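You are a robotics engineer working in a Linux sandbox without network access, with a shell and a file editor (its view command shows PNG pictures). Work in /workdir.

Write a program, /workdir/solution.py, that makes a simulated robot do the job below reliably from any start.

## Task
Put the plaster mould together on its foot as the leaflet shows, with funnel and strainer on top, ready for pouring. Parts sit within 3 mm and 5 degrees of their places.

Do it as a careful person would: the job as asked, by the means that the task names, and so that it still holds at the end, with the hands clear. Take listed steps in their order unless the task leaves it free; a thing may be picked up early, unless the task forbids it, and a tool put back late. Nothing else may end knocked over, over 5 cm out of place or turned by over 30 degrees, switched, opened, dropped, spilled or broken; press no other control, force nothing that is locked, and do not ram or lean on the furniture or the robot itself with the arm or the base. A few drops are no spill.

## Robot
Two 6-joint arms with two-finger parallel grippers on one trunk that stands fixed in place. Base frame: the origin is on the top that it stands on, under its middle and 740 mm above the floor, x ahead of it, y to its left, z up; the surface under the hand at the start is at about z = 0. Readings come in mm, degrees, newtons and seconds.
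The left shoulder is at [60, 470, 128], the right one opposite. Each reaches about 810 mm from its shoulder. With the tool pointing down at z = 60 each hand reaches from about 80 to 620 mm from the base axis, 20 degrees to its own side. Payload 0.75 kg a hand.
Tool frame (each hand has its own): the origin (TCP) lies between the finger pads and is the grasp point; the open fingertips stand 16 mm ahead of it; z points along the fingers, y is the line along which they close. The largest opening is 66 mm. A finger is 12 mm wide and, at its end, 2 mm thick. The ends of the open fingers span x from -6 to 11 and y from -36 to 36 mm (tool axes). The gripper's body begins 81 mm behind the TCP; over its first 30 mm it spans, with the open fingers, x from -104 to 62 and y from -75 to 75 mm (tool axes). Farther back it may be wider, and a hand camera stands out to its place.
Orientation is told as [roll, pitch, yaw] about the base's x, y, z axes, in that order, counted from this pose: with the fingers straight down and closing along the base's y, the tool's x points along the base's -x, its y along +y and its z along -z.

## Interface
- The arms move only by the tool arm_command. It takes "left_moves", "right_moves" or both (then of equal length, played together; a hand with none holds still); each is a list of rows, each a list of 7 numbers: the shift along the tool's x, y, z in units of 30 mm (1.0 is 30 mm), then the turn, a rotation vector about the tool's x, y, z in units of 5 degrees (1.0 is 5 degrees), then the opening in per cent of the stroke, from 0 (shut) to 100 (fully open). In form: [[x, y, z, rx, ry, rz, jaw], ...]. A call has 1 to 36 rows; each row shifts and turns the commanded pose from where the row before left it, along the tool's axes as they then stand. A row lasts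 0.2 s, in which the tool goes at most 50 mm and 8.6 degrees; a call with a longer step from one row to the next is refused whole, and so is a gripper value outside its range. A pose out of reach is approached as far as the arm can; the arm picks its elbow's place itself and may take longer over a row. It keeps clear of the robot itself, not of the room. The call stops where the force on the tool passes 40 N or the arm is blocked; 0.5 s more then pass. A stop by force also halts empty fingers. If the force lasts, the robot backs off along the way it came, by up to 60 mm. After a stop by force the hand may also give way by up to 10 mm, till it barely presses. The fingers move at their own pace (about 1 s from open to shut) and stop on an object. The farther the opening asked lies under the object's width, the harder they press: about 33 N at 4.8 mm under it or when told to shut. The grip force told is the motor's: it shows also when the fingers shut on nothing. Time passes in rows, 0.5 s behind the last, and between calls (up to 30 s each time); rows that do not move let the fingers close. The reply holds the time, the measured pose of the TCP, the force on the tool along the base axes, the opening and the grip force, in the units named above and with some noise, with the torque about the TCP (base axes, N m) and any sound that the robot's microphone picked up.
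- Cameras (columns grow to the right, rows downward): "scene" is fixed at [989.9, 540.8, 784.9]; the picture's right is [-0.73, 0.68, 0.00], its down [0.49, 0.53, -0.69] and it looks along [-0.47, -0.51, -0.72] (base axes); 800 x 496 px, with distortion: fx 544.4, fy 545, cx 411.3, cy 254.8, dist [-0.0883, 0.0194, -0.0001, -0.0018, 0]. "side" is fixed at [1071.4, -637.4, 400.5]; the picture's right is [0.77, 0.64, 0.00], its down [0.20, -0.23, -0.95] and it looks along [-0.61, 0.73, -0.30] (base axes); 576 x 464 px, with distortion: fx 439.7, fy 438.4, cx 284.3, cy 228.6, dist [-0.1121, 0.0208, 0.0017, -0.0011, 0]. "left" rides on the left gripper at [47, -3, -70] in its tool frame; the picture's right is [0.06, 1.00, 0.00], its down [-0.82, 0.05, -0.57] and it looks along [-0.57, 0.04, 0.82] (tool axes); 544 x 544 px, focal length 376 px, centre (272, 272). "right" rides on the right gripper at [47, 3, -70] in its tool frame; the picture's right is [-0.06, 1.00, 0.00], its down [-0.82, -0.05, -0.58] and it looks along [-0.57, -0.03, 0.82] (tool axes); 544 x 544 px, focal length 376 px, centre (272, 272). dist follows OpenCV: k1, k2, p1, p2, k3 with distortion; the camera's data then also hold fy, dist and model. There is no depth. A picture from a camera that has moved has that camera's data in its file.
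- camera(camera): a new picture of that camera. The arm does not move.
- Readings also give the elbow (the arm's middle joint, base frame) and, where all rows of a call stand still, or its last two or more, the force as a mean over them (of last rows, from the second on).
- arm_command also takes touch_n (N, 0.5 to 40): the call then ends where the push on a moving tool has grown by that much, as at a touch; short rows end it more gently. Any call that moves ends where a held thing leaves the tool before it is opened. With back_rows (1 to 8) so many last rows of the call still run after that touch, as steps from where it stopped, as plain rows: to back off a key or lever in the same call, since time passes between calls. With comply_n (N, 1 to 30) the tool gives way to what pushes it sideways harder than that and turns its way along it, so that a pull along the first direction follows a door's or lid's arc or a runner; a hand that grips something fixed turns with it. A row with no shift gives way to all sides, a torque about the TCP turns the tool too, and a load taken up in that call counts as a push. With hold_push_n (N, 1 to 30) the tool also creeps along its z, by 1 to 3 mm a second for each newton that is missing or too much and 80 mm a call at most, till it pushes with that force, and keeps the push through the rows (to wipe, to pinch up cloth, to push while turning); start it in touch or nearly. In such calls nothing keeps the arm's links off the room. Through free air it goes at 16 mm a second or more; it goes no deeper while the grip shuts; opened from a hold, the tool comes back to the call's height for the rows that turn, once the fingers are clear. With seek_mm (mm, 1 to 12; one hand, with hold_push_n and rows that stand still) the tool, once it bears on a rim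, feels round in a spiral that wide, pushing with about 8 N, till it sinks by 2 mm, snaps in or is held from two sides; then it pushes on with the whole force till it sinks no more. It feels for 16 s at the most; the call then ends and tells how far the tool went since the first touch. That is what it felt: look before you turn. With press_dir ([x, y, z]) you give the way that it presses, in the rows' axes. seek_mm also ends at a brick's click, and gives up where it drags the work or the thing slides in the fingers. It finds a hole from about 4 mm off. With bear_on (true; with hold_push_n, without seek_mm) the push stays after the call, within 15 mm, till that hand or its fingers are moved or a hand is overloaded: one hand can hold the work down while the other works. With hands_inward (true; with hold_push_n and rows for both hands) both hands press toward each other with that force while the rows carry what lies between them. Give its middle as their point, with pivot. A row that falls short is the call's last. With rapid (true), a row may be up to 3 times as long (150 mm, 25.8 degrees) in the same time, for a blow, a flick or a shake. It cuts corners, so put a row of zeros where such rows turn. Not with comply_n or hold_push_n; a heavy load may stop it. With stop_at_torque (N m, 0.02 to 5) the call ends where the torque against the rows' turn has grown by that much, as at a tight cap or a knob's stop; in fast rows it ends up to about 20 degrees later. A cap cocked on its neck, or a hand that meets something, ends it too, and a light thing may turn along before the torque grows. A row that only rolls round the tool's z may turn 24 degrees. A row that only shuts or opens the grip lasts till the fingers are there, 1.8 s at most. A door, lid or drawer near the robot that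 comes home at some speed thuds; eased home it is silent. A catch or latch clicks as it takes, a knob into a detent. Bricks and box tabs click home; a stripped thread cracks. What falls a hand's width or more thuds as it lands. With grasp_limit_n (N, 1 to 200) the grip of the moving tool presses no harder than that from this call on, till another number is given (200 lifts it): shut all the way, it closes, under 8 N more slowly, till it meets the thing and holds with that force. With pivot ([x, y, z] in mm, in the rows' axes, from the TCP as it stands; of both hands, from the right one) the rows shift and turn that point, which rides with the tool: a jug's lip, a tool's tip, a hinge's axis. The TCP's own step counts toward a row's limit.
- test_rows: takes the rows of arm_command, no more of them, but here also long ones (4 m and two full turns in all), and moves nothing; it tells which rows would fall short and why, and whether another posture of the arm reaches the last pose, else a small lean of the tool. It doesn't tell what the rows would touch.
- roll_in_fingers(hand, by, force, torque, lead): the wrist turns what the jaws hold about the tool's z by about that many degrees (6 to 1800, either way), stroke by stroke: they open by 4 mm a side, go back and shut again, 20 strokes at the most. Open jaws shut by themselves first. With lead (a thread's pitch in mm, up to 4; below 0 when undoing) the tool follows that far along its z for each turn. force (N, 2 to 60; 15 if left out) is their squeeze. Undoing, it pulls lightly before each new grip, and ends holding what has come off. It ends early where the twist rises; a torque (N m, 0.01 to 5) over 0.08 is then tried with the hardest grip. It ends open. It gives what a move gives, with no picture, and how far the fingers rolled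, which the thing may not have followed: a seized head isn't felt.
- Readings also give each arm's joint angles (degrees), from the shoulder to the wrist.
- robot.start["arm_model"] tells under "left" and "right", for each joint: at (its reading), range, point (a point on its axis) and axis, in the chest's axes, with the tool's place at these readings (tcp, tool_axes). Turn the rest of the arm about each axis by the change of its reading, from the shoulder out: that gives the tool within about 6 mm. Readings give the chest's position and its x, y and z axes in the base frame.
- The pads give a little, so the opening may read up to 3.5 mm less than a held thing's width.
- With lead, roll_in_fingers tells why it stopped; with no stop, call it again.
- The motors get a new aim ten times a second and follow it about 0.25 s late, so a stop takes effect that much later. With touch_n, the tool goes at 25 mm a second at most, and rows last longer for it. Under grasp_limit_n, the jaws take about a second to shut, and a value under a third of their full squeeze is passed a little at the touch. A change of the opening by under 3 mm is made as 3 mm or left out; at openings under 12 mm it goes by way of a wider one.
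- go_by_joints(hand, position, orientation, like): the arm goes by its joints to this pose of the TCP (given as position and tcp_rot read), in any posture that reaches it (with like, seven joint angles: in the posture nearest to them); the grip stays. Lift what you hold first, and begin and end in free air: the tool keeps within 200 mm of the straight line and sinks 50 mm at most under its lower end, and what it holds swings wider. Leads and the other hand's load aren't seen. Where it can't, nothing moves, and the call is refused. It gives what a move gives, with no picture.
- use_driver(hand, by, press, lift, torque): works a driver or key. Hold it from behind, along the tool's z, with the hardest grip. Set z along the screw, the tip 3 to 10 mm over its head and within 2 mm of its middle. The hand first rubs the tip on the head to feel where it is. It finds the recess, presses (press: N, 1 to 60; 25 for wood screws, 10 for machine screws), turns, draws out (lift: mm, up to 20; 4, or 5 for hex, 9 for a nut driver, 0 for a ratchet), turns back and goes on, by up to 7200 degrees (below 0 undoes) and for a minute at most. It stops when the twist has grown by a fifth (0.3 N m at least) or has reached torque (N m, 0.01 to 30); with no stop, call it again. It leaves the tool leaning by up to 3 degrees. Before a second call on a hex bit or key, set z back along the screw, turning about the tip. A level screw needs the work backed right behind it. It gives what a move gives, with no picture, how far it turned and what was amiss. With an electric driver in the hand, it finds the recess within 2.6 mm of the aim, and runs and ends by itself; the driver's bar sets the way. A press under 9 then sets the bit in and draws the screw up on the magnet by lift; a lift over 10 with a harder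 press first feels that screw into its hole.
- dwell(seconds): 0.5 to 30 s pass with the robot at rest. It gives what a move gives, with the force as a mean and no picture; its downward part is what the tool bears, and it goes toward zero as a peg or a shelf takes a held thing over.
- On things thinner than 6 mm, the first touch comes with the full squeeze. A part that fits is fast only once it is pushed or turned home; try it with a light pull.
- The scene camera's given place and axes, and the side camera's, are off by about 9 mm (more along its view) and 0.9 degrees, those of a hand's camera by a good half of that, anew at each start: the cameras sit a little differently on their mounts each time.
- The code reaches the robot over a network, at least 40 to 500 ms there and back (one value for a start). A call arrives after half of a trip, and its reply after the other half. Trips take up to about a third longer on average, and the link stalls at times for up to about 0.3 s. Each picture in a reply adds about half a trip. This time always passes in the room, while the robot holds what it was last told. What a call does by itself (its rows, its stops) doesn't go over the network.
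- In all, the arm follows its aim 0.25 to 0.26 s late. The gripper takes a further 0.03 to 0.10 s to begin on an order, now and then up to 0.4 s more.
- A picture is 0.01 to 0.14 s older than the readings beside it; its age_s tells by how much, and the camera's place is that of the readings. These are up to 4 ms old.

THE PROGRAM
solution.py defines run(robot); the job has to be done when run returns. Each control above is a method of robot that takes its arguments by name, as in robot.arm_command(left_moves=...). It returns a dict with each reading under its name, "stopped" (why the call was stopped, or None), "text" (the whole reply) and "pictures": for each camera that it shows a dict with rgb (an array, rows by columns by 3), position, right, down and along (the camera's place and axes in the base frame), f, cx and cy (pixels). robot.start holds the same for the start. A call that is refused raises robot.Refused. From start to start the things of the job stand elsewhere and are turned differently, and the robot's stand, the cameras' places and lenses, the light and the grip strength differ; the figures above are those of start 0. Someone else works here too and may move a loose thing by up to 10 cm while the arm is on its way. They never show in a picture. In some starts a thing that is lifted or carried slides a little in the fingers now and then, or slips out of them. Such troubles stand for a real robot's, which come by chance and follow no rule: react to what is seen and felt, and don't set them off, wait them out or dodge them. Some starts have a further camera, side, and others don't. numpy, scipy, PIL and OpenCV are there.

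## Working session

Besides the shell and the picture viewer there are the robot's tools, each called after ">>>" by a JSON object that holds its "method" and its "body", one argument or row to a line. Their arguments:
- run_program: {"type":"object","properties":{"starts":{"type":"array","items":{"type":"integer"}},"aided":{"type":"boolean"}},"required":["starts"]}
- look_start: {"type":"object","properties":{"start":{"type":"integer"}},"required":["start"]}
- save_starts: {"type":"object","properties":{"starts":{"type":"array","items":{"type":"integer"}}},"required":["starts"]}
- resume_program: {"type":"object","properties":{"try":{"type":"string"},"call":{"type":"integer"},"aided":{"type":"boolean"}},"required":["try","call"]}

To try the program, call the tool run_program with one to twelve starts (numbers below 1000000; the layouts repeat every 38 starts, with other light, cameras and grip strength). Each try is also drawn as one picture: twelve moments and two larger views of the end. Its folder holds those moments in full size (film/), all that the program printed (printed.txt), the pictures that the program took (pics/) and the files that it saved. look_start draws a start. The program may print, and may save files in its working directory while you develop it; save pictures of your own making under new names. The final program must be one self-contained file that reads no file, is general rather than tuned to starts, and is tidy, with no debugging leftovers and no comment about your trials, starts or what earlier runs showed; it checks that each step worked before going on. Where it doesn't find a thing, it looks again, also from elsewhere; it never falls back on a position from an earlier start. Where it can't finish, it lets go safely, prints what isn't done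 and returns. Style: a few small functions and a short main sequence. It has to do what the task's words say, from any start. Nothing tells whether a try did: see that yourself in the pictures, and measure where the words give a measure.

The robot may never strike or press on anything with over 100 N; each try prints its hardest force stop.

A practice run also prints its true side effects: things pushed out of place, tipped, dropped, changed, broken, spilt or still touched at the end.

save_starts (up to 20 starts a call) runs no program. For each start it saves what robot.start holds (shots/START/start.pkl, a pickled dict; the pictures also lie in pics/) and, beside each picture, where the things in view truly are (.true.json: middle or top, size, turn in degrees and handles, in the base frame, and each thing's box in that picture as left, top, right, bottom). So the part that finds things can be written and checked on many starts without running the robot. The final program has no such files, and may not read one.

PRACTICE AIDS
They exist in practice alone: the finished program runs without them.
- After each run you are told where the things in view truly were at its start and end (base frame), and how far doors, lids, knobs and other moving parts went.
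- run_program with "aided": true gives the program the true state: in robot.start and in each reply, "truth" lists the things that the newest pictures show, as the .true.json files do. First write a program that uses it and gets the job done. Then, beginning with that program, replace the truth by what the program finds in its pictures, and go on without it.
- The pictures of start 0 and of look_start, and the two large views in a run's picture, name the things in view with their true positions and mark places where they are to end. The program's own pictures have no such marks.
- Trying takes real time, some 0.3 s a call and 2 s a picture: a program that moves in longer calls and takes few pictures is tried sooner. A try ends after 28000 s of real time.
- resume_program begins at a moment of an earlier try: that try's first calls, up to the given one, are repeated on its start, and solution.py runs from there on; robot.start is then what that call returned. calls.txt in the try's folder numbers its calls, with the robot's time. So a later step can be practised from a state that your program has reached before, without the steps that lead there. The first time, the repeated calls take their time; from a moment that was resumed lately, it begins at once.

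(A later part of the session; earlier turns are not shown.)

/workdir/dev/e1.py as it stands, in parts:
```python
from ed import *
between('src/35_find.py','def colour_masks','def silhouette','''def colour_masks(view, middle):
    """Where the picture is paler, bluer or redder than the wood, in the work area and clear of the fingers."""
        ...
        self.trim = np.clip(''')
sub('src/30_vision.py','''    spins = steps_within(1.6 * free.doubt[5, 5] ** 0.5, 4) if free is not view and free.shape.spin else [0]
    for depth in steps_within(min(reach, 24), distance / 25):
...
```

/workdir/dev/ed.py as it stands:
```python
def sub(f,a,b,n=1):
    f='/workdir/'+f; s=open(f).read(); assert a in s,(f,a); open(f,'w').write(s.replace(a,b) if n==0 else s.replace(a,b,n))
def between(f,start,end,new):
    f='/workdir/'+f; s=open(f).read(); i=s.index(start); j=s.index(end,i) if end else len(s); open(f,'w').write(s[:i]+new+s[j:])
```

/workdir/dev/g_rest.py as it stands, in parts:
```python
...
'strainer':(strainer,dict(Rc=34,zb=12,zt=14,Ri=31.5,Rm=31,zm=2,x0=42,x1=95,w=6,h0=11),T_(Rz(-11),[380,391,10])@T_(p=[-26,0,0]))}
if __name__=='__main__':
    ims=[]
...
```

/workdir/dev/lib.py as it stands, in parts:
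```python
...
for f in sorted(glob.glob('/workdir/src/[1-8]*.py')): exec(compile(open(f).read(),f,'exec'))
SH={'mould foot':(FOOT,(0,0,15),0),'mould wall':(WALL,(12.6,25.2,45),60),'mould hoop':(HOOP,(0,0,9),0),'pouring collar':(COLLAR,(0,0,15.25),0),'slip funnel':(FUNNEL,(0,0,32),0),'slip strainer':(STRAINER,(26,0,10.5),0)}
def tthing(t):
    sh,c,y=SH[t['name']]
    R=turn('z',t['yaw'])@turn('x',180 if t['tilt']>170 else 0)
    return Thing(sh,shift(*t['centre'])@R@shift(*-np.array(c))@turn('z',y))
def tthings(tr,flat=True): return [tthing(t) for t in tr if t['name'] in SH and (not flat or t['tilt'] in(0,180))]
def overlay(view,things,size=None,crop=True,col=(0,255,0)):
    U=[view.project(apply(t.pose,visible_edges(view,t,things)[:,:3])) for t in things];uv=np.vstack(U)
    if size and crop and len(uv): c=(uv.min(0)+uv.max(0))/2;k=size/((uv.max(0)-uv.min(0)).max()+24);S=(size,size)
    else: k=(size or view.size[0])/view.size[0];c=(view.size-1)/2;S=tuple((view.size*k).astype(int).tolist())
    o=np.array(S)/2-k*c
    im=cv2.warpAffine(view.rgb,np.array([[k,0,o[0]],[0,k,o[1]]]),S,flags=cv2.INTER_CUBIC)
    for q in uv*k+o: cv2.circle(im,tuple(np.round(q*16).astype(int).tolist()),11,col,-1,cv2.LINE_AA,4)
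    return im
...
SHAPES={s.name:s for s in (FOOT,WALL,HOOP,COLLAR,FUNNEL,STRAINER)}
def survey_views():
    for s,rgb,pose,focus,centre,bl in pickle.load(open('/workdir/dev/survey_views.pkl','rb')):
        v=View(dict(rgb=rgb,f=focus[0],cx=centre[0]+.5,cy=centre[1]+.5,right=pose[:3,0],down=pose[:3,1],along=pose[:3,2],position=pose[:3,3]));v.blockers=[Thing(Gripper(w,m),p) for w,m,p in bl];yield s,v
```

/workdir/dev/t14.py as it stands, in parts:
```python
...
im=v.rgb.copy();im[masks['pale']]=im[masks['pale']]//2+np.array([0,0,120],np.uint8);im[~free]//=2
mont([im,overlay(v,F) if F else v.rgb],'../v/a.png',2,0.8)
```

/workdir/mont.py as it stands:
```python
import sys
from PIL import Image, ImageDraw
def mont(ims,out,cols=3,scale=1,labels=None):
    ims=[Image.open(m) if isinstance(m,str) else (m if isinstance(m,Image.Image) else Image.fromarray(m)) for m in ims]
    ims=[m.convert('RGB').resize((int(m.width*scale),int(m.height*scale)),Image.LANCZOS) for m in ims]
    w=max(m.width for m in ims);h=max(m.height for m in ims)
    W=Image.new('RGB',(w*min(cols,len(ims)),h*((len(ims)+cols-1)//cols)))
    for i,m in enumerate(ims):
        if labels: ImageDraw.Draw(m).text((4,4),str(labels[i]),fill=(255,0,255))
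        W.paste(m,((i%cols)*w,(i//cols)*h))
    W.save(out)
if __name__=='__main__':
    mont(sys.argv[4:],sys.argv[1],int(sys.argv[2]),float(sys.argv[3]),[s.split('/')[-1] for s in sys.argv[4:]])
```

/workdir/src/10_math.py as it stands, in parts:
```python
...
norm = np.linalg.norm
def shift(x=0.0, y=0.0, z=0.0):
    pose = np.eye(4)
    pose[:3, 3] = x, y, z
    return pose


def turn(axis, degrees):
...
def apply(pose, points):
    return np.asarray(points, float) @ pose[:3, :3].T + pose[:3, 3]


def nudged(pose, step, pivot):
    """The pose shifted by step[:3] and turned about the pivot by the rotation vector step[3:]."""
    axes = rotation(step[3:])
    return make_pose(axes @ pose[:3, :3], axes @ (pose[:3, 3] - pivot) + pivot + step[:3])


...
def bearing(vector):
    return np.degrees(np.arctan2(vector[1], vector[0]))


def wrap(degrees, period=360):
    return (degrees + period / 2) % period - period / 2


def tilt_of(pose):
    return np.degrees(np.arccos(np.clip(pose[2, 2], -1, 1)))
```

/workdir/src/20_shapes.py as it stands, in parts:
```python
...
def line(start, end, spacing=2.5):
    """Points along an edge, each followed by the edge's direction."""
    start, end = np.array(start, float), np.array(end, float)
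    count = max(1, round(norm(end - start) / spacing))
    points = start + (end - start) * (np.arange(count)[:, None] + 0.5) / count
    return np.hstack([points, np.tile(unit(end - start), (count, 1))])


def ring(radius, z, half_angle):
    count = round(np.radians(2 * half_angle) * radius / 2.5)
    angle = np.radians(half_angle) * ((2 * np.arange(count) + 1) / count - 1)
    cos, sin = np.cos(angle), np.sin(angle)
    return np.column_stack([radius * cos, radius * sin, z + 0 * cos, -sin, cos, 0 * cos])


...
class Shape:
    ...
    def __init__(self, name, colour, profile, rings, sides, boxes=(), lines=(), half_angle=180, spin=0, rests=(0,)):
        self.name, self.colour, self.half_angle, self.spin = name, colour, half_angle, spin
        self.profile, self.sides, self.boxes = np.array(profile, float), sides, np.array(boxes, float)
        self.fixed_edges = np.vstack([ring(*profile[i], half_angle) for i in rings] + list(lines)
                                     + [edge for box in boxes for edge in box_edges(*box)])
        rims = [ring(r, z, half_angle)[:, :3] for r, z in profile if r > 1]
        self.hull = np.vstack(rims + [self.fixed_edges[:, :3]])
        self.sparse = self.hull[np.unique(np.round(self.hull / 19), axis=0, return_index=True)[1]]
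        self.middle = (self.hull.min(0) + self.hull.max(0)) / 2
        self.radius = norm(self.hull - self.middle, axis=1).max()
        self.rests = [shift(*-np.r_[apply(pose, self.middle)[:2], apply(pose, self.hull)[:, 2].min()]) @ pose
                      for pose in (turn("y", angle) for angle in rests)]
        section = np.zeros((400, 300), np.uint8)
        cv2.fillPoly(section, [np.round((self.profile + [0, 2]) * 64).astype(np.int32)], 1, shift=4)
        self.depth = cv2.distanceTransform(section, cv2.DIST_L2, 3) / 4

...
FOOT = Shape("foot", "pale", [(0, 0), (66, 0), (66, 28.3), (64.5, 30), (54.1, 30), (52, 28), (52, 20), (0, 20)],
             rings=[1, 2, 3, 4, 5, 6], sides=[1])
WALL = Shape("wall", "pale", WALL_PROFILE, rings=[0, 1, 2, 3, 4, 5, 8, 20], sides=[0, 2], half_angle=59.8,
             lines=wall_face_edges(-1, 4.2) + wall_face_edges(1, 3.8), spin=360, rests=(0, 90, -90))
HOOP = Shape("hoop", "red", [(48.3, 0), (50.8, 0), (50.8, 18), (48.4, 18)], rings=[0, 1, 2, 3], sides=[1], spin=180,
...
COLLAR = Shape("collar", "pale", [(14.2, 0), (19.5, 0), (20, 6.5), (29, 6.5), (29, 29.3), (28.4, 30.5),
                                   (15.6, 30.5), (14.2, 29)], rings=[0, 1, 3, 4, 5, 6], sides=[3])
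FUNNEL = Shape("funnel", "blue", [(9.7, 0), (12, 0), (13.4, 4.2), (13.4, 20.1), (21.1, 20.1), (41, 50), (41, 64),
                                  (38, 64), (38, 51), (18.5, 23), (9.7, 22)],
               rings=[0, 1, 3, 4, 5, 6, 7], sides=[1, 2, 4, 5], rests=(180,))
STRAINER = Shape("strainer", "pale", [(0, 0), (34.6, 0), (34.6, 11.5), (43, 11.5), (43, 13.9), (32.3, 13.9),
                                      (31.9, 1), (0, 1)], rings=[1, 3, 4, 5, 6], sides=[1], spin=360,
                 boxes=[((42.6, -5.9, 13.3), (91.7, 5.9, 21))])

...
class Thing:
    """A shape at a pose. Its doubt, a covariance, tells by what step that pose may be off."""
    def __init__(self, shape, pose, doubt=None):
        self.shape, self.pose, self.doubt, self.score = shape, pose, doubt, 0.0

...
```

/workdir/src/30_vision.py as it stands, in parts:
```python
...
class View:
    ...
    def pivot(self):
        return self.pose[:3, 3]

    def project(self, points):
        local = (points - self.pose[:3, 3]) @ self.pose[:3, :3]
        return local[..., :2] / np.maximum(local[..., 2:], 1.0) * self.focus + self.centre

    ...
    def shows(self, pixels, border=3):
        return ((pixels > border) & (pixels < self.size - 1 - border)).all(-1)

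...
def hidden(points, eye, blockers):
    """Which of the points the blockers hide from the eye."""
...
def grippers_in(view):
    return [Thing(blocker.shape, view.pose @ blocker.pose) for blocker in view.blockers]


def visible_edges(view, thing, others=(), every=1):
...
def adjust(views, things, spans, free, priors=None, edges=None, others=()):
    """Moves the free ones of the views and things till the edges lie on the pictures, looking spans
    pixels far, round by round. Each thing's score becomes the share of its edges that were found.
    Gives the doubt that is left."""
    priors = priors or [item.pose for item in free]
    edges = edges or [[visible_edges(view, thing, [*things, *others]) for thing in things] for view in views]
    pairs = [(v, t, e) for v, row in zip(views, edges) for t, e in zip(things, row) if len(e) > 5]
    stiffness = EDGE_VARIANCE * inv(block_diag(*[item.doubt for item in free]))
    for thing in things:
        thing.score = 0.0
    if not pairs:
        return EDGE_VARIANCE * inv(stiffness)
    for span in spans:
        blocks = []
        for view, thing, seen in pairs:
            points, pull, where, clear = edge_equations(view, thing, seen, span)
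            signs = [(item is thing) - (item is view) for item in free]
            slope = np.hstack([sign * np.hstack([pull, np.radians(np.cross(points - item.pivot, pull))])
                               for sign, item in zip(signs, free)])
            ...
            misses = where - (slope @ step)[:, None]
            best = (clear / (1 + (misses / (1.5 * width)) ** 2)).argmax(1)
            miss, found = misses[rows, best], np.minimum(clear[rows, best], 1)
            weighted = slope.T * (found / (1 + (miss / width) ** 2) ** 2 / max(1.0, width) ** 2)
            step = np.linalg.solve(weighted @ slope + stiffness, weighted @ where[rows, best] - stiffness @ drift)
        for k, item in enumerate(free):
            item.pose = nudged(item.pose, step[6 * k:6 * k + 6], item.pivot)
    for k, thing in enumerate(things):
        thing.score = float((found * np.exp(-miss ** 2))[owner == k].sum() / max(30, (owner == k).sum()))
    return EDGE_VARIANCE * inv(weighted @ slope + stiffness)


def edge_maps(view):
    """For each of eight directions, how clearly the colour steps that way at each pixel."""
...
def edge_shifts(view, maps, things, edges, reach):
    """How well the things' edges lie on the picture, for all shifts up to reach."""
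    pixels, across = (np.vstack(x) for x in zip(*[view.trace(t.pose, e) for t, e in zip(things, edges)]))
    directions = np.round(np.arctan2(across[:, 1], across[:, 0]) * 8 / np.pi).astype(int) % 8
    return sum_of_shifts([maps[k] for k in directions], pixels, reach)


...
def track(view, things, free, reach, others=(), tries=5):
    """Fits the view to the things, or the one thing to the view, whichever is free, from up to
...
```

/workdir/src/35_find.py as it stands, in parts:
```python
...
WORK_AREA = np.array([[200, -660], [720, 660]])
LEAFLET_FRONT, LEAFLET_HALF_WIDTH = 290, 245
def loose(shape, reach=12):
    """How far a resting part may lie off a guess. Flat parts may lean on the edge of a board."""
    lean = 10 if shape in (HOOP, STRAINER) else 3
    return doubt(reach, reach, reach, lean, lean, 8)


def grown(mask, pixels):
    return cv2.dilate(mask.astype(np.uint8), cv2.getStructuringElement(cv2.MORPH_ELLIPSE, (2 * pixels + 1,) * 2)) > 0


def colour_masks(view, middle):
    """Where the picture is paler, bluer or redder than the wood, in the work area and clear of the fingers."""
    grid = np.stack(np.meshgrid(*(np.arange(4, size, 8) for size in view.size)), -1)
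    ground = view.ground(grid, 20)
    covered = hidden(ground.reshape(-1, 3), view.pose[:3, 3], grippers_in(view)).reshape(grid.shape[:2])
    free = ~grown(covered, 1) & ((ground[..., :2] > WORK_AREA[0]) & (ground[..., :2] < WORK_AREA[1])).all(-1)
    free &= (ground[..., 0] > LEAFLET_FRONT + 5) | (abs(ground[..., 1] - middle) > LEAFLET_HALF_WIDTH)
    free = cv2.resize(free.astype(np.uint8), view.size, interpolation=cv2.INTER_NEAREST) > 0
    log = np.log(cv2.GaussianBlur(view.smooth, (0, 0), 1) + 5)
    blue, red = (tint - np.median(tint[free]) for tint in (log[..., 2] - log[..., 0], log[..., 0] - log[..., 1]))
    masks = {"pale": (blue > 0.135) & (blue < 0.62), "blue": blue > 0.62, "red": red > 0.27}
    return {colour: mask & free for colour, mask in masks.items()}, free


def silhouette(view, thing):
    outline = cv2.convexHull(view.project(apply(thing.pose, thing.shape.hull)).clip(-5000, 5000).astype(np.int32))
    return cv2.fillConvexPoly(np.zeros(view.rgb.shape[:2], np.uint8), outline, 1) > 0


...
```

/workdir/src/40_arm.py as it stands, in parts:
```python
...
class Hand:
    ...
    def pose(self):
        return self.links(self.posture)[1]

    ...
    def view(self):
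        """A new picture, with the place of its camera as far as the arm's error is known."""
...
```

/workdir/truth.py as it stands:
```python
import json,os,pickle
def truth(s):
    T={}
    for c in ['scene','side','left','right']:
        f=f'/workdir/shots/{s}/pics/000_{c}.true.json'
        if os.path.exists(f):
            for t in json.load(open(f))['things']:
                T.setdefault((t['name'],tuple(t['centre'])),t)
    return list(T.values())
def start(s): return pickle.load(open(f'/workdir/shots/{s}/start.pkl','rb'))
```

View /workdir/runs/015_start3/film.png

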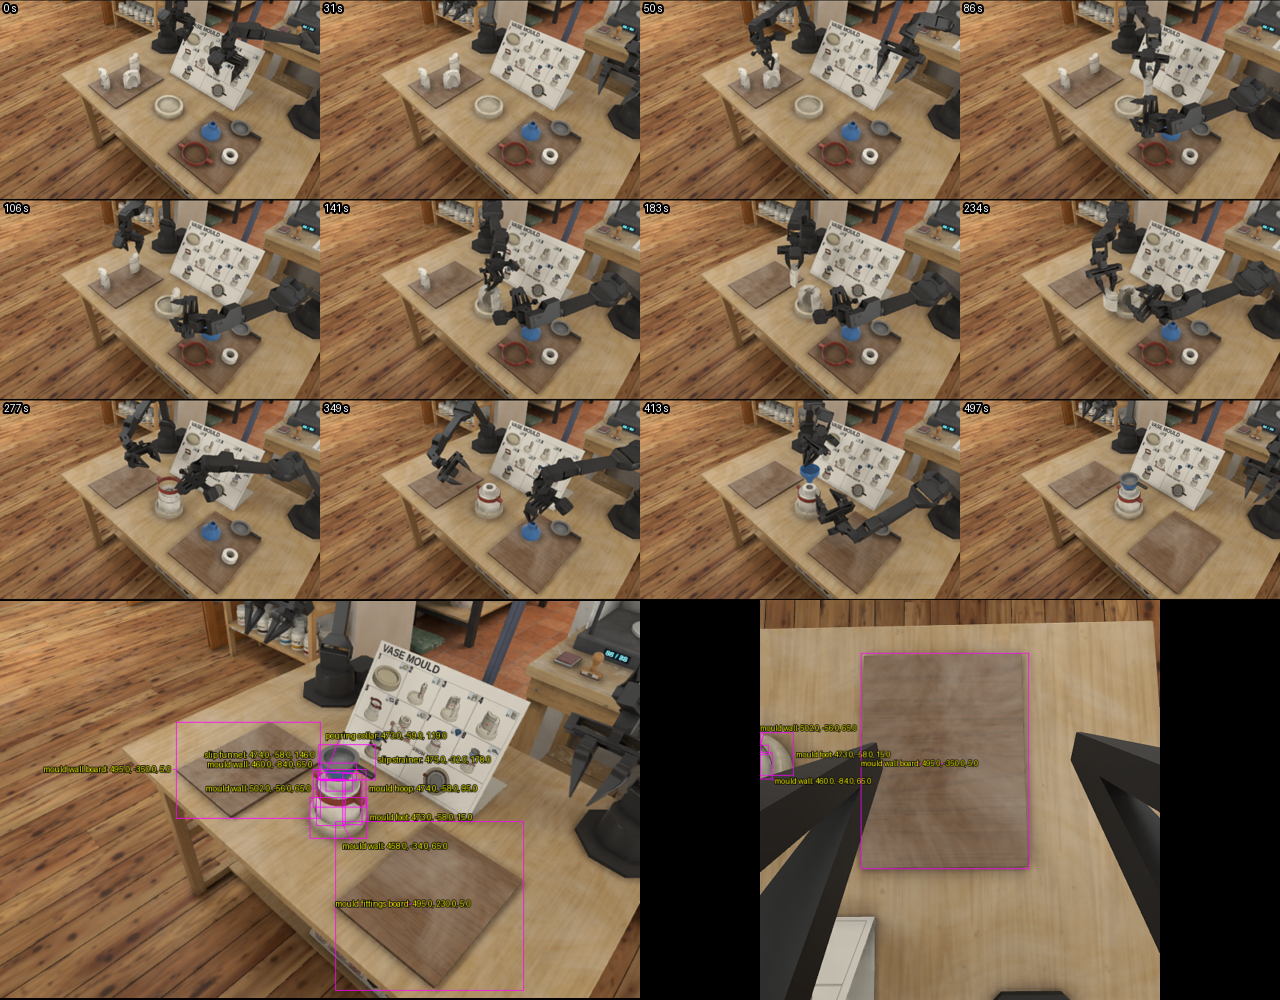

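```bash
cd /workdir; grep -v "sight\|   at" runs/015_start3/printed.txt | cut -c1-170
```

```text
   21 survey 1 right [-0.2 -0.1 -0.1  1.4  0.1  1.   1.2 -1.4  0. ] ['hoop', 'collar', 'foot']
   21  locate 2 right [-0.3 -0.2 -0.1  1.5  0.1  1.1  1.7 -2.   0.1] [0.6]
   21 survey 2 right [-0.3 -0.2 -0.1  1.5  0.1  1.1  1.7 -2.   0.1] ['foot', 'hoop', 'collar']
   37  locate 3 left [-0.1  0.1  0.   0.4  0.1  0.4  0.3 -1.1  0.1] [0.62]
   37 survey 3 left [-0.1  0.1  0.   0.4  0.1  0.4  0.3 -1.1  0.1] ['foot', 'hoop', 'collar', 'wall']
   42 survey 4 left [-0.1 -0.   0.1  0.3  0.3  0.5  1.  -2.4  0.2] ['foot', 'hoop', 'collar', 'wall', 'strainer', 'funnel']
   45 survey 5 right [-0.3 -0.5  0.3  1.6 -0.   1.3  2.3 -1.8 -1. ] ['foot', 'hoop', 'collar', 'wall', 'strainer', 'funnel', 'wall', 'wall']
   45     foot [473.  -61.4   0. ] yaw 0.0 tilt 0.0 0.62 est-true [0. 0. 0.] yaw 0.0 truetilt 0
   45     hoop [589.2 192.8   6.7] yaw 100.2 tilt 0.3 0.77 est-true [-0.8  1.2 -3.3] yaw 0.2 truetilt 0
   45     collar [507.1 295.    9.3] yaw 0.0 tilt 1.6 0.75 est-true [-2.6 -1.3 -0.5] yaw 0.0 truetilt 0
   45     wall [ 500.9 -274.8   13.6] yaw -110.5 tilt 0.8 0.75 est-true [-4.5  0.   3.2] yaw -0.5 truetilt 0
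   45     strainer [352.  254.3  10.4] yaw 91.5 tilt 8.3 0.81 est-true [-0.3  2.   3.5] yaw -1.5 truetilt 0
   45     funnel [458.5 172.   72.7] yaw 180.0 tilt 179.9 0.78 est-true [-1.4  0.4 -1.3] yaw 0.0 truetilt 180
   45     wall [ 616.3 -408.6    9.2] yaw 165.5 tilt 0.1 0.85 est-true [-2.3  2.3 -0.8] yaw 0.5 truetilt 0
   45     wall [ 403.3 -425.1   10. ] yaw 110.3 tilt 0.1 0.73 est-true [-1.9  1.2 -0. ] yaw 0.3 truetilt 0
   45 spots 58
   45 PLAN wall seat right cost 0.36 grip az -4 lean 12 goal [472.8 -61.1  20. ] yaw 120.0 tilt 0.0 call 13
   58  jaw right 0 -> 30.6
   59 PLAN wall seat right cost 0.29 grip az -3 lean 12 goal [472.8 -61.1  20. ] yaw 120.0 tilt 0.0 call 23
   78  locate 10 left [-0.2 -0.   0.3  0.5  0.4 -0.1  1.3 -3.5  1.1] [0.69]
   98  jaw right 45 -> 44.6
  100   built wall [-0.1  1.1 20.5] yaw 120.2 tilt 0.3 0.72 est-true [ 0.4 -0.2  0.4] yaw 0.2 truetilt 0
  100 PLAN wall seat right cost 0.16 grip az -9 lean 12 goal [472.8 -61.8  20. ] yaw -120.0 tilt 0.0 call 40
  115  jaw right 0 -> 30.8
  116 PLAN wall seat right cost 0.16 grip az -9 lean 12 goal [472.8 -61.8  20. ] yaw -120.0 tilt 0.0 call 51
  126  locate 21 left [-0.2  0.   0.3  0.4  0.3 -0.1  2.2 -3.7  1.4] [0.69, 0.88]
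  144  jaw right 45 -> 44.8
  146   built wall [-0.5  1.1 20.6] yaw 119.6 tilt 0.1 0.78 est-true [ 0.2 -0.2  0.6] yaw -0.4 truetilt 0
  146   built wall [-0.5 -0.6 20.9] yaw -120.4 tilt 0.3 0.73 est-true [-0.1  0.2  0.9] yaw -0.4 truetilt 0
  146 PLAN wall table right cost 2.40 grip az 7 lean 0 goal [ 350.4 -160.     0. ] yaw 0.0 tilt 0.0 call 67
  172  jaw right 0 -> 30.4
  174 PLAN wall table right cost 2.40 grip az 5 lean 1 goal [ 350.4 -160.     0. ] yaw 0.0 tilt 0.0 call 78
  198  jaw right 44 -> 44.2
  200 PLAN wall seat right cost 0.76 grip az -25 lean 24 goal [473.4 -61.4  20. ] yaw 0.0 tilt 0.0 call 88
  218  jaw right 0 -> 31.8
  220 PLAN wall seat right cost 0.76 grip az -24 lean 22 goal [473.4 -61.4  20. ] yaw 0.0 tilt 0.0 call 99
  227  locate 37 left [-0.1  0.1  0.3  0.5  0.5 -0.   2.2 -4.5  1.9] [0.65, 0.71, 0.6]
  247  jaw right 46 -> 45.8
  249   built wall [-0.3  1.2 20.5] yaw 119.3 tilt 0.1 0.67 est-true [ 0.5 -0.1  0.5] yaw -0.7 truetilt 0
  249   built wall [-0.3 -1.1 20. ] yaw -121.2 tilt 0.3 0.69 est-true [-0.2 -0.   0.1] yaw -1.2 truetilt 0
  249   built wall [ 0.2  1.6 20.6] yaw -0.4 tilt 0.2 0.77 est-true [-0.9  0.1  0.7] yaw -0.4 truetilt 0
  249 PLAN hoop seat left cost 1.66 grip az 0 lean 27 goal [473.  -61.4  86.2] yaw 90.0 tilt 0.0 call 115
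  263  jaw left 0 -> 13.4
  265 PLAN hoop seat left cost 0.98 grip az 0 lean 26 goal [473.  -61.4  86.2] yaw 90.0 tilt 0.0 call 126
  270  locate 48 right [-1.  -0.5  0.9  1.9 -1.   1.2 -3.  -0.1  2.4] [0.63, 0.65, 0.72, 0.61]
  289  jaw left 27 -> 27.4
  291   built wall [ 0.5 -0.2 20.3] yaw 119.9 tilt 0.7 0.69 est-true [-0.2 -0.2  0. ] yaw -0.1 truetilt 0
  291   built wall [-0.7 -0.4 19.7] yaw -120.5 tilt 0.3 0.75 est-true [-0.3  0.4 -0.3] yaw -0.5 truetilt 0
  291   built wall [ 0.3  0.8 19.8] yaw -1.2 tilt 0.3 0.61 est-true [-0.5  0.1 -0.2] yaw -1.2 truetilt 0
  291   built hoop [ 0.6 -0.5 85.7] yaw 90.4 tilt 0.2 0.68 est-true [-0.3 -0.5 -0.3] yaw -0.6 truetilt 0
  291 PLAN collar seat left cost 1.44 grip az 120 lean 36 goal [473.  -61.4 103.5] yaw 0.0 tilt 0.0 call 140
  310  jaw left 0 -> 56.6
  312 PLAN collar seat left cost 1.44 grip az 123 lean 36 goal [473.  -61.4 103.5] yaw 0.0 tilt 0.0 call 152
  315  locate 58 right [-1.1 -0.4  0.8  1.7 -0.9  1.2 -3.6  0.3  2.8] [0.61, 0.57, 0.78, 0.74, 0.6]
  333  jaw left 66 -> 66.0
  336   built wall [-0.   1.9 19.9] yaw 120.6 tilt 0.5 0.77 est-true [-0.9  0.9  0. ] yaw 0.6 truetilt 0
  336   built wall [-0.7 -0.8 19.6] yaw -120.5 tilt 0.1 0.81 est-true [-0.4  0.2 -0.3] yaw -0.5 truetilt 0
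  336   built wall [ 0.1  1.4 19.6] yaw -1.3 tilt 0.0 0.82 est-true [-0.7  0.4 -0.4] yaw -1.3 truetilt 0
  336   built hoop [ 0.8 -0.4 85.5] yaw 91.0 tilt 0.6 0.68 est-true [-0.3 -0.4 -0.5] yaw -0.0 truetilt 0
  336   built collar [ -0.2   1.2 103.4] yaw 0.2 tilt 0.1 0.72 est-true [-1.2  0.1 -0.3] yaw 0.0 truetilt 0
  336 PLAN funnel air left cost 2.17 grip az 90 lean 180 goal [400.  108.6 160. ] yaw -110.0 tilt 90.0 call 166
  356  jaw left 0 -> 25.6
  358 PLAN funnel air left cost 2.17 grip az 88 lean 180 goal [400.  108.6 160. ] yaw -110.0 tilt 90.0 call 175
  372 PLAN funnel seat right cost 0.64 grip az -131 lean 24 goal [473.  -61.4 114. ] yaw 15.0 tilt 0.0 call 177
  390  jaw right 0 -> 3.6
  392  jaw left 40 -> 39.6
  394 PLAN funnel seat right cost 0.64 grip az -130 lean 24 goal [473.  -61.4 114. ] yaw 15.0 tilt 0.0 call 188
  402  locate 72 left [-0.   0.1  0.2  0.6  0.6  0.2  1.2 -5.2  2.3] [0.54, 0.43, 0.46, 0.58, 0.63, 0.76]
  427  jaw right 18 -> 17.6
  429   built wall [-0.1 -0.2 20.3] yaw 119.6 tilt 0.6 0.70 est-true [-0.4 -0.1  0.1] yaw -0.4 truetilt 0
  429   built wall [-0.2  0.3 20.7] yaw -120.0 tilt 1.0 0.77 est-true [-0.   0.4  0.2] yaw -0.0 truetilt 0
  429   built wall [ 0.2 -0.9 19.9] yaw 0.2 tilt 0.8 0.69 est-true [-0.7 -0.5 -0.1] yaw 0.2 truetilt 0
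  429   built hoop [ 0.5 -0.4 86.2] yaw 91.6 tilt 0.5 0.68 est-true [-0.5 -0.4  0.2] yaw 0.6 truetilt 0
  429   built collar [ -0.5  -0.2 103.7] yaw 0.2 tilt 0.8 0.57 est-true [-0.7  0.6 -0. ] yaw 0.0 truetilt 0
  429   built funnel [ -0.4  -1.5 114.4] yaw 15.0 tilt 0.1 0.74 est-true [-0.4  0.5  0.4] yaw 0.0 truetilt 0
  429 PLAN strainer seat left cost 2.25 grip az 0 lean 45 goal [473.  -61.4 166.5] yaw 90.0 tilt 0.0 call 206
  444  jaw left 0 -> 12.0
  446 PLAN strainer seat left cost 2.25 grip az -1 lean 45 goal [473.  -61.4 166.5] yaw 90.0 tilt 0.0 call 216
  451  locate 84 right [-0.9 -0.5  0.9  1.6 -1.   1.2 -2.8 -1.1  2.5] [0.65, 0.67, 0.75, 0.65, 0.59, 0.47, 0.74]
  474  jaw left 26 -> 25.8
  476   built wall [-0.1 -0.5 19.9] yaw 120.3 tilt 0.6 0.78 est-true [-0.8 -0.6 -0.3] yaw 0.3 truetilt 0
  476   built wall [-0.5  0.1 19.9] yaw -119.6 tilt 0.4 0.75 est-true [ 0.   0.5 -0.3] yaw 0.4 truetilt 0
  476   built wall [-0.  -0.  19.8] yaw -0.2 tilt 0.6 0.74 est-true [-0.9  0.  -0.2] yaw -0.2 truetilt 0
  476   built hoop [ 0.2  0.2 85.5] yaw 92.0 tilt 1.7 0.67 est-true [-0.6  0.1 -0.5] yaw 1.0 truetilt 0
  476   built collar [ -0.9  -0.8 104.2] yaw 0.3 tilt 0.5 0.56 est-true [-1.1  0.2  0.5] yaw 0.0 truetilt 0
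  476   built funnel [ -0.7  -1.7 114.2] yaw 15.0 tilt 1.9 0.61 est-true [-1.3 -0.8  0.2] yaw 0.0 truetilt 0
  476   built strainer [  1.    0.5 167.3] yaw 90.4 tilt 0.4 0.79 est-true [-1.3  0.6 -0.4] yaw 0.4 truetilt 0
  497 END cpu 50 views 91
```

```bash
cd /workdir; grep "survey\|locate" runs/015_start1/printed.txt | cut -c1-170; grep -A9 "survey 16" runs/015_start1/printed.txt | cut -c1-150; python mont.py v/a.png 3 0.6 runs/015_start1/d00[3456]_survey.jpg runs/015_start1/d016_survey.jpg runs/015_start0/d004_survey.jpg
```

```text
   11 survey 1 right [-0.3 -0.  -0.   2.6  1.7  1.1  2.8  0.2  0.4] ['hoop', 'foot']
   11  locate 2 right [-0.4 -0.1 -0.1  2.9  1.9  1.2  4.4  0.8  0.8] [0.75]
   11 survey 2 right [-0.4 -0.1 -0.1  2.9  1.9  1.2  4.4  0.8  0.8] ['foot', 'hoop']
   31  locate 3 left [ 0.1 -0.1 -0.  -0.7  2.1  0.1 -0.3  1.7  0.6] [0.69]
   31 survey 3 left [ 0.1 -0.1 -0.  -0.7  2.1  0.1 -0.3  1.7  0.6] ['foot', 'hoop', 'strainer']
   37 survey 4 left [ 0.1 -0.2  0.  -0.8  2.   0.  -0.4  2.2  0.5] ['foot', 'hoop', 'strainer', 'funnel']
   42 survey 5 right [-0.7 -0.3  0.4  3.6  1.4  0.9  5.6 -1.3 -0.3] ['foot', 'hoop', 'strainer', 'funnel', 'wall', 'wall', 'wall']
   62 survey 6 left [ 0.1 -0.2  0.  -0.8  2.   0.  -0.4  2.2  0.5] ['foot', 'hoop', 'strainer', 'funnel', 'wall', 'wall', 'wall']
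   66 survey 7 right [-0.7 -0.3  0.4  3.6  1.4  0.9  5.6 -1.3 -0.3] ['foot', 'hoop', 'strainer', 'funnel', 'wall', 'wall', 'wall']
   85  locate 8 left [ 0.1 -0.1 -0.1 -0.7  2.   0.1 -1.   2.9  0.8] [0.71]
   85 survey 8 left [ 0.1 -0.1 -0.1 -0.7  2.   0.1 -1.   2.9  0.8] ['foot', 'hoop', 'strainer', 'funnel', 'wall', 'wall', 'wall']
   90  locate 9 right [-0.6 -0.4  0.4  3.3  1.6  1.4  5.9 -0.   0.1] [0.74]
   90 survey 9 right [-0.6 -0.4  0.4  3.3  1.6  1.4  5.9 -0.   0.1] ['foot', 'hoop', 'strainer', 'funnel', 'wall', 'wall', 'wall']
  110 survey 10 right [-0.6 -0.4  0.4  3.3  1.6  1.4  5.9 -0.   0.1] ['foot', 'hoop', 'strainer', 'funnel', 'wall', 'wall', 'wall']
  129 survey 11 right [-0.6 -0.4  0.4  3.3  1.6  1.4  5.9 -0.   0.1] ['foot', 'hoop', 'strainer', 'funnel', 'wall', 'wall', 'wall']
  133 survey 12 right [-0.6 -0.4  0.4  3.3  1.6  1.4  5.9 -0.   0.1] ['foot', 'hoop', 'strainer', 'funnel', 'wall', 'wall', 'wall']
  136  locate 13 right [-0.5 -0.4  0.4  3.   1.9  1.9  5.4  0.5  0.2] [0.8]
  136 survey 13 right [-0.5 -0.4  0.4  3.   1.9  1.9  5.4  0.5  0.2] ['foot', 'hoop', 'strainer', 'funnel', 'wall', 'wall', 'wall']
  145  locate 14 left [ 0.1  0.  -0.2 -0.7  2.  -0.2 -2.2  3.2  0.7] [0.7]
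  145 survey 14 left [ 0.1  0.  -0.2 -0.7  2.  -0.2 -2.2  3.2  0.7] ['foot', 'hoop', 'strainer', 'funnel', 'wall', 'wall', 'wall']
  149  locate 15 left [ 0.1  0.1 -0.2 -0.6  1.9 -0.  -3.   3.9  1.1] [0.73]
  149 survey 15 left [ 0.1  0.1 -0.2 -0.6  1.9 -0.  -3.   3.9  1.1] ['foot', 'hoop', 'strainer', 'funnel', 'wall', 'wall', 'wall']
  152 survey 16 left [ 0.1 -0.  -0.1 -0.6  1.9 -0.1 -2.8  3.5  0.6] ['foot', 'hoop', 'strainer', 'funnel', 'wall', 'wall', 'wall', 'collar']
  152 survey 16 left [ 0.1 -0.  -0.1 -0.6  1.9 -0.1 -2.8  3.5  0.6] ['foot', 'hoop', 'strainer', 'funnel', 'wall', 'wall', 'wall', 'collar']
  152     foot [461.9  94.7   0. ] yaw 0.0 tilt 0.0 0.73 est-true [0. 0. 0.] yaw 0.0 truetilt 0
  152     hoop [574.6 350.3  13.2] yaw 160.6 tilt 1.0 0.83 est-true [-7.4  0.7  3.2] yaw 60.6 truetilt 0
  152     strainer [499.4 470.5   7.6] yaw -0.1 tilt 5.9 0.58 est-true [206.5  13.3  -3.5] yaw -111.1 truetilt 21
  152     funnel [451.5 327.   71.4] yaw -180.0 tilt 180.0 0.83 est-true [-0.4 -2.6 -2.6] yaw 0.0 truetilt 180
  152     wall [ 538.  -312.5    9.3] yaw 132.2 tilt 0.1 0.94 est-true [ 5.9  2.6 -0.7] yaw 2.2 truetilt 0
  152     wall [ 496.9 -115.5    9.7] yaw -108.2 tilt 0.0 0.85 est-true [ 0.8  1.5 -0.3] yaw 1.8 truetilt 0
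  152     wall [ 401.7 -269.8    9.8] yaw 111.8 tilt 0.0 0.84 est-true [ 3.8 -2.  -0.2] yaw 1.8 truetilt 0
  152     collar [327.8 429.8  10. ] yaw 0.1 tilt 0.0 0.50 est-true [-174.   -24.9    0.3] yaw 0.0 truetilt 0
  152 spots 131
```

View /workdir/v/a.png

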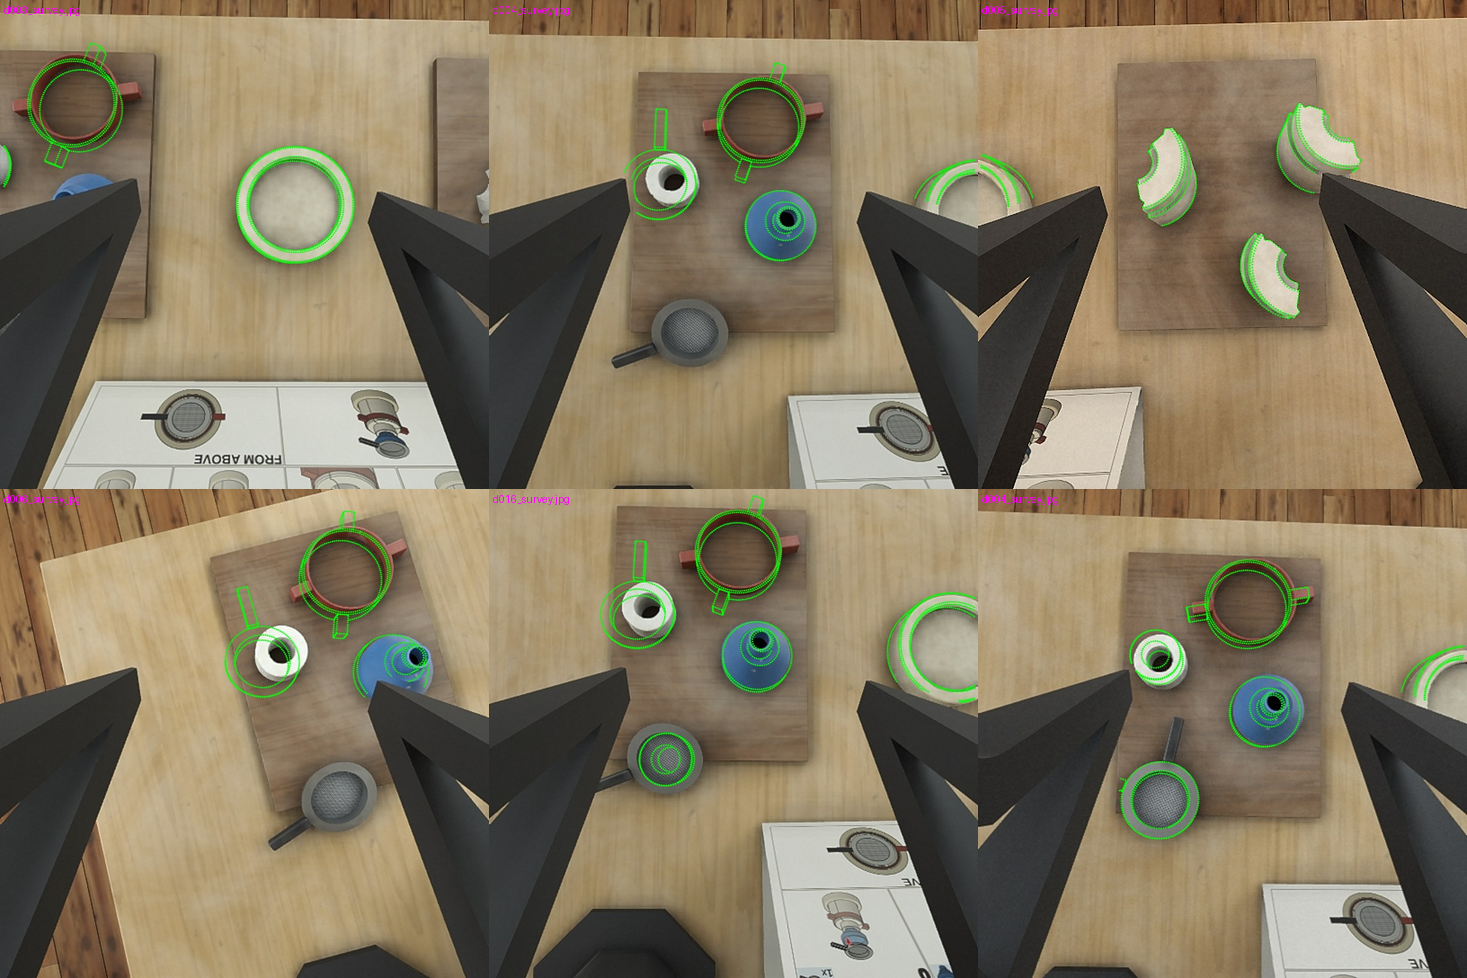

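```bash
cd /workdir/dev; cat > t18.py <<'EOF'
from lib import *
for s in (16,19,31,34):
    print(s,[(t['centre'],t['yaw'],t['tilt'],t['size']) for t in truth(s) if t['name']=='mould wall' and t['tilt']>5])
print([ (round(r[2,3],1), apply(r,(28.2,0,45)).round(1)) for r in WALL.rests])
R={};S=[]
for s,v in survey_views():
    S.append(s)
    tr=truth(s%38);T=tthings(tr);fy=[t for t in T if t.shape is FOOT][0].pivot[1];m,free=colour_masks(v,fy)
    L=np.log(v.smooth.mean(2)+5);ref=np.percentile(L[free&~m['pale']],75)
    for t in T:
        k=silhouette(v,t)&m['pale']
        if t.shape.colour=='pale' and k.sum()>1000: R.setdefault(t.shape.name,[]).append(np.percentile(L[k],[10,50,85])-ref)
for k,x in R.items():
    x=np.array(x);print(k,len(x),'min',x.min(0),'med',np.median(x,0),'max',x.max(0))
print(sorted(set(S)))
EOF
python t18.py; cat ../runs/015_start10/calls.txt | tail -8 | cut -c1-250; ls ../runs/015_start10 | grep -v jpg
```

```text
16 [([558.0, -479.0, 21.0], 159.0, 90, [76.0, 50.0, 90.0])]
19 [([576.0, -484.0, 20.0], 24.0, 89, [76.0, 50.0, 90.0])]
31 [([567.0, -483.0, 20.0], 1.0, 89, [76.0, 50.0, 90.0])]
34 [([544.0, -427.0, 20.0], -31.0, 89, [76.0, 50.0, 90.0])]
[(np.float64(0.0), array([-1.4,  0. , 45. ])), (np.float64(50.9), array([ 0. ,  0. , 22.7])), (np.float64(-8.3), array([ 0. ,  0. , 19.9]))]
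collar 27 min [-0.74  0.25  0.29] med [-0.54  0.34  0.38] max [-0.43  0.38  0.43]
foot 45 min [-0.36  0.    0.17] med [-0.18  0.13  0.23] max [-0.07  0.18  0.32]
wall 85 min [-0.72 -0.38 -0.07] med [-0.17  0.21  0.32] max [0.03 0.39 0.44]
strainer 11 min [-0.93 -0.81 -0.22] med [-0.74 -0.29 -0.13] max [-0.55 -0.2  -0.09]
[0, 1, 3, 10, 39, 42, 45, 47, 50, 54, 57, 61, 69, 71, 72, 74]
99 247.2 s arm_command
100 247.5 s camera
101 250.3 s arm_command
102 252.1 s arm_command
103 252.4 s camera
104 258.3 s arm_command
105 258.5 s camera
106 261.4 s arm_command
calls.txt
film
film.png
log.pkl
moves.pkl
pics
printed.txt
solution.py
```

```bash
cd /workdir/dev; cat > e2.py <<'EOF'
from ed import *
# shapes: skin, more rests
sub('src/20_shapes.py','''        self.sparse =''','''        outline = np.vstack([line((*a, 0), (*b, 0))[:, :2] for a, b in zip(profile, profile[1:] + profile[:1])])
        self.skin = np.vstack([ring(r, z, half_angle)[:, :3] for r, z in outline if r > 1]
                              + [np.mgrid[[slice(a, b, 2) for a, b in zip(*box)]].reshape(3, -1).T for box in boxes])
        self.sparse =''')
sub('src/20_shapes.py','rests=(0, 90, -90))','rests=(0, 90, -90, 180))')
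sub('src/20_shapes.py','rings=[0, 1, 3, 4, 5, 6], sides=[3])','rings=[0, 1, 3, 4, 5, 6], sides=[3], rests=(0, 90, 180))')
sub('src/20_shapes.py','rests=(180,))','rests=(180, 59))')
sub('src/20_shapes.py','''(91.7, 5.9, 21))])''','''(91.7, 5.9, 21))], rests=(0, 175))''')
sub('src/20_shapes.py','''        self.shape, self.pose, self.doubt, self.score = shape, pose, doubt, 0.0''','''        self.shape, self.pose, self.doubt = shape, pose, doubt
        self.score, self.seen, self.seat = 0.0, 0, None''')
sub('src/30_vision.py','''        thing.score = float((found * np.exp(-miss ** 2))[owner == k].sum() / max(30, (owner == k).sum()))''',
'''        thing.seen = (owner == k).sum()
        thing.score = float((found * np.exp(-miss ** 2))[owner == k].sum() / max(30, thing.seen))''')
sub('src/30_vision.py','''        thing.score = 0.0
''','''        thing.score, thing.seen = 0.0, 0
''')
between('src/35_find.py','def colour_masks',None,'''def closed(mask, pixels):
    return ~grown(~grown(mask, pixels), pixels)


def mark_colours(view, middle):
    """Marks the free pixels, which show the work area clear of the fingers, those of them that are
    paler, bluer or redder than the wood, and how much lighter than the table they are."""
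    grid = np.stack(np.meshgrid(*(np.arange(4, size, 8) for size in view.size)), -1)
    ground = view.ground(grid, 20)
    covered = hidden(ground.reshape(-1, 3), view.pose[:3, 3], grippers_in(view)).reshape(grid.shape[:2])
    free = ~grown(covered, 1) & ((ground[..., :2] > WORK_AREA[0]) & (ground[..., :2] < WORK_AREA[1])).all(-1)
    free &= (ground[..., 0] > LEAFLET_FRONT + 5) | (abs(ground[..., 1] - middle) > LEAFLET_HALF_WIDTH)
    view.free = cv2.resize(free.astype(np.uint8), view.size, interpolation=cv2.INTER_NEAREST) > 0
    log = np.log(cv2.GaussianBlur(view.smooth, (0, 0), 1) + 5)
    blue, red = (tint - np.median(tint[view.free]) for tint in (log[..., 2] - log[..., 0], log[..., 0] - log[..., 1]))
    masks = {"pale": (blue > 0.135) & (blue < 0.62), "blue": blue > 0.62, "red": red > 0.27}
    view.masks = {colour: mask & view.free for colour, mask in masks.items()}
    view.light = log.mean(2) - np.percentile(log.mean(2)[view.free & ~masks["pale"]], 75)


def silhouette(view, thing):
    pixels = view.project(apply(thing.pose, thing.shape.skin))
    mask = np.zeros(view.rgb.shape[:2], bool)
    mask[tuple(np.round(pixels[view.shows(pixels, 0)]).astype(int).T[::-1])] = True
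    return closed(mask, 3)


def in_plain_view(view, thing):
    pixels = view.project(apply(thing.pose, thing.shape.skin))
    return view.shows(pixels).all() and view.free[tuple(pixels.astype(int).T[::-1])].mean() > 0.9


def resting_things(shape):
    """The ways in which a shape may rest, the usual ones first, each with how likely it is."""
    for rest in shape.rests:
        for yaw in range(0, (shape.spin or 1) if abs(rest[2, 2]) > 0.99 else 360, 18):
            yield Thing(shape, shift(z=5) @ turn("z", yaw) @ rest, loose(shape)), 1 if rest is shape.rests[0] else 0.88


def explain(view, maps, seed, blob, shapes, known):
    """The resting part that best explains a blob of colour round a pixel, and how well."""
    guesses = []
    for shape in shapes:
        for thing, likely in resting_things(shape):
            thing.pose = shift(*(view.ground(seed, thing.pivot[2]) - thing.pivot)) @ thing.pose
            edges = visible_edges(view, thing, known, every=2)
            if len(edges) > 30:
                reach = int(45 * view.focus[0] / norm(thing.pivot - view.pivot))
                _, best, _, place = cv2.minMaxLoc(edge_shifts(view, maps, [thing], [edges], reach))
                middle = view.ground(view.project(thing.pivot) + place - reach, thing.pivot[2])
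                thing.pose = shift(*(middle - thing.pivot)) @ thing.pose
                guesses.append((best * overlap(view, thing, blob), likely, thing))
    results = [(0.0, None)]
    for _, likely, thing in sorted(guesses, key=lambda guess: -guess[0])[:8]:
        results.append((likely * track(view, [thing], thing, 6, known, tries=2) * overlap(view, thing, blob), thing))
    return max(results, key=lambda result: result[0])


def overlap(view, thing, blob):
    """How well a thing and a blob cover each other. Of the pale parts, only the strainer is dark."""
    shown, mask = silhouette(view, thing) & view.free, view.masks[thing.shape.colour]
    if not shown.any() or thing.shape.colour == "pale" and (np.percentile(view.light[shown], 85) < 0) != (thing.shape is STRAINER):
        return 0.0
    return np.sqrt(grown(mask, 2)[shown].mean() * grown(shown, 2)[blob & mask].mean())


def find_parts(view, shapes, known):
    """The parts of these shapes that are in plain view beside the known things."""
    found = []
    for colour, mask in view.masks.items():
        wanted = [shape for shape in shapes if shape.colour == colour]
        near = grown(mask, 4) | ~view.free
        maps = [cv2.GaussianBlur(layer * near - 0.5 * ~near, (0, 0), 1.5) for layer in edge_maps(view)]
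        left = closed(mask, 50 if colour == "red" else 3)
        for thing in known:
            left &= ~grown(closed(silhouette(view, thing), 50), 6)
        for _ in range(8 if wanted else 0):
            _, depth, _, seed = cv2.minMaxLoc(cv2.distanceTransform(left.astype(np.uint8), cv2.DIST_L2, 3))
            if depth < 9:
                break
            blob = cv2.connectedComponents(left.astype(np.uint8))[1]
            blob = blob == blob[seed[::-1]]
            seed = np.clip(np.mean(np.nonzero(blob), 1)[::-1], np.subtract(seed, 30), np.add(seed, 30))
            merit, best = explain(view, maps, seed, blob, wanted, [*known, *found]) if mask[blob].any() else (0, None)
            if merit > 0.45 and in_plain_view(view, best):
                found.append(best)
                blob = grown(closed(silhouette(view, best), 50), 8)
            left &= ~blob
    return found


def bare_spots(view):
    """The places where the picture shows a hand's breadth of bare table, not of a darker board."""
    step = cv2.morphologyEx(cv2.GaussianBlur(view.light, (0, 0), 1), cv2.MORPH_GRADIENT, np.ones((5, 5)))
    bare = view.free & ~view.masks["pale"] & (step < 0.13) & (view.light > -0.3)
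    spots = np.mgrid[340:620:20, -560:561:20].reshape(2, -1).T
    disc = np.vstack([ring(radius, 0, 180)[:, :3] for radius in (12, 30, 47)])
    pixels = view.project(np.insert(spots, 2, 0, axis=1)[:, None] + disc)
    seen = view.shows(pixels).all(1)
    columns, rows = np.moveaxis(pixels[seen].astype(int), -1, 0)
    return [tuple(spot) for spot in spots[seen][bare[rows, columns].mean(1) > 0.995]]


''')
EOF
python e2.py; cat > t19.py <<'EOF'
from lib import *
from multiprocessing import Pool
cv2.setNumThreads(1)
V=list(survey_views())
def job(i):
    s,v=V[i];tr=[t for t in truth(s%38) if t['name'] in SH];fy=[t for t in tr if t['name']=='mould foot'][0]['centre'][1]
    rng=np.random.default_rng(i);v.pose=nudged(v.pose,rng.normal(0,[2,2,2,.7,.7,.5]),np.array([470,v.pivot[1],0.]))
    t0=time.time();mark_colours(v,fy);F=find_parts(v,list(SHAPES.values()),[]);dt=time.time()-t0
    out=[];used=[]
    for f in F:
        c=[t for t in tr if SH[t['name']][0] is f.shape];_,mid,y=SH[c[0]['name']];p=apply(f.pose@turn('z',-y),mid);t=min(c,key=lambda t:norm(t['centre']-p))
        e=p-t['centre'];dy=wrap(bearing(f.pose[:,0])-y-t['yaw'],f.shape.spin) if f.shape.spin and t['tilt']<45 else 0;dt_=tilt_of(f.pose)-t['tilt'];used.append(t)
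        bad=norm(e[:2])>12 or abs(e[2])>12 or abs(dy)>6 or abs(dt_)>8
        out.append(('BAD' if bad else 'ok',f.shape.name,f.score,e.round(),round(dy),round(dt_),t['tilt']))
    for t in tr:
        if t not in used and t['tilt'] not in range(60,120) and in_plain_view(v,tthing(t)): out.append(('MISS',t['name'],t['tilt']))
    return i,s,dt,out,overlay(v,F,400,False) if F else cv2.resize(v.rgb,(400,400))
if __name__=='__main__':
    I=list(map(int,sys.argv[1:])) or range(len(V));n={};ims=[];T=[]
    for i,s,dt,out,im in Pool(2).imap(job,I):
        T.append(dt)
        for o in out:
            n[o[0]]=n.get(o[0],0)+1
            if o[0]!='ok' or o[-1] in range(60,120): print(i,s,*o)
        if any(o[0]!='ok' for o in out): cv2.putText(im,str(i),(5,20),0,.7,(255,0,255),2);ims.append(im)
    print(n,'time',np.mean(T),max(T))
    ims=ims[:12]+[np.zeros((400,400,3),np.uint8)]*(-len(ims[:12])%4)
    if ims: cv2.imwrite('../v/a.png',np.vstack([np.hstack(ims[k:k+4]) for k in range(0,len(ims),4)])[...,::-1])
EOF
OMP_NUM_THREADS=1 OPENBLAS_NUM_THREADS=1 python t19.py
```

```text
6 42 MISS slip strainer 16
16 47 MISS slip strainer 0
30 54 ok wall 0.8628619204376582 [3. 4. 0.] 0 -1 90
35 57 ok wall 0.8948763180601311 [-2.  3. -0.] 0 1 89
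36 57 ok wall 0.9125872257574239 [-2.  1. -2.] 0 0 89
44 69 ok wall 0.8796724262133365 [ 4.  1. -2.] 0 1 89
45 69 ok wall 0.9265778012666843 [-0. -1. -4.] 0 1 89
56 72 ok wall 0.6964890212114795 [-2.  2.  1.] 0 0 89
59 74 MISS slip strainer 20
{'ok': 129, 'MISS': 3} time 3.8059494361071518 5.777042627334595
```

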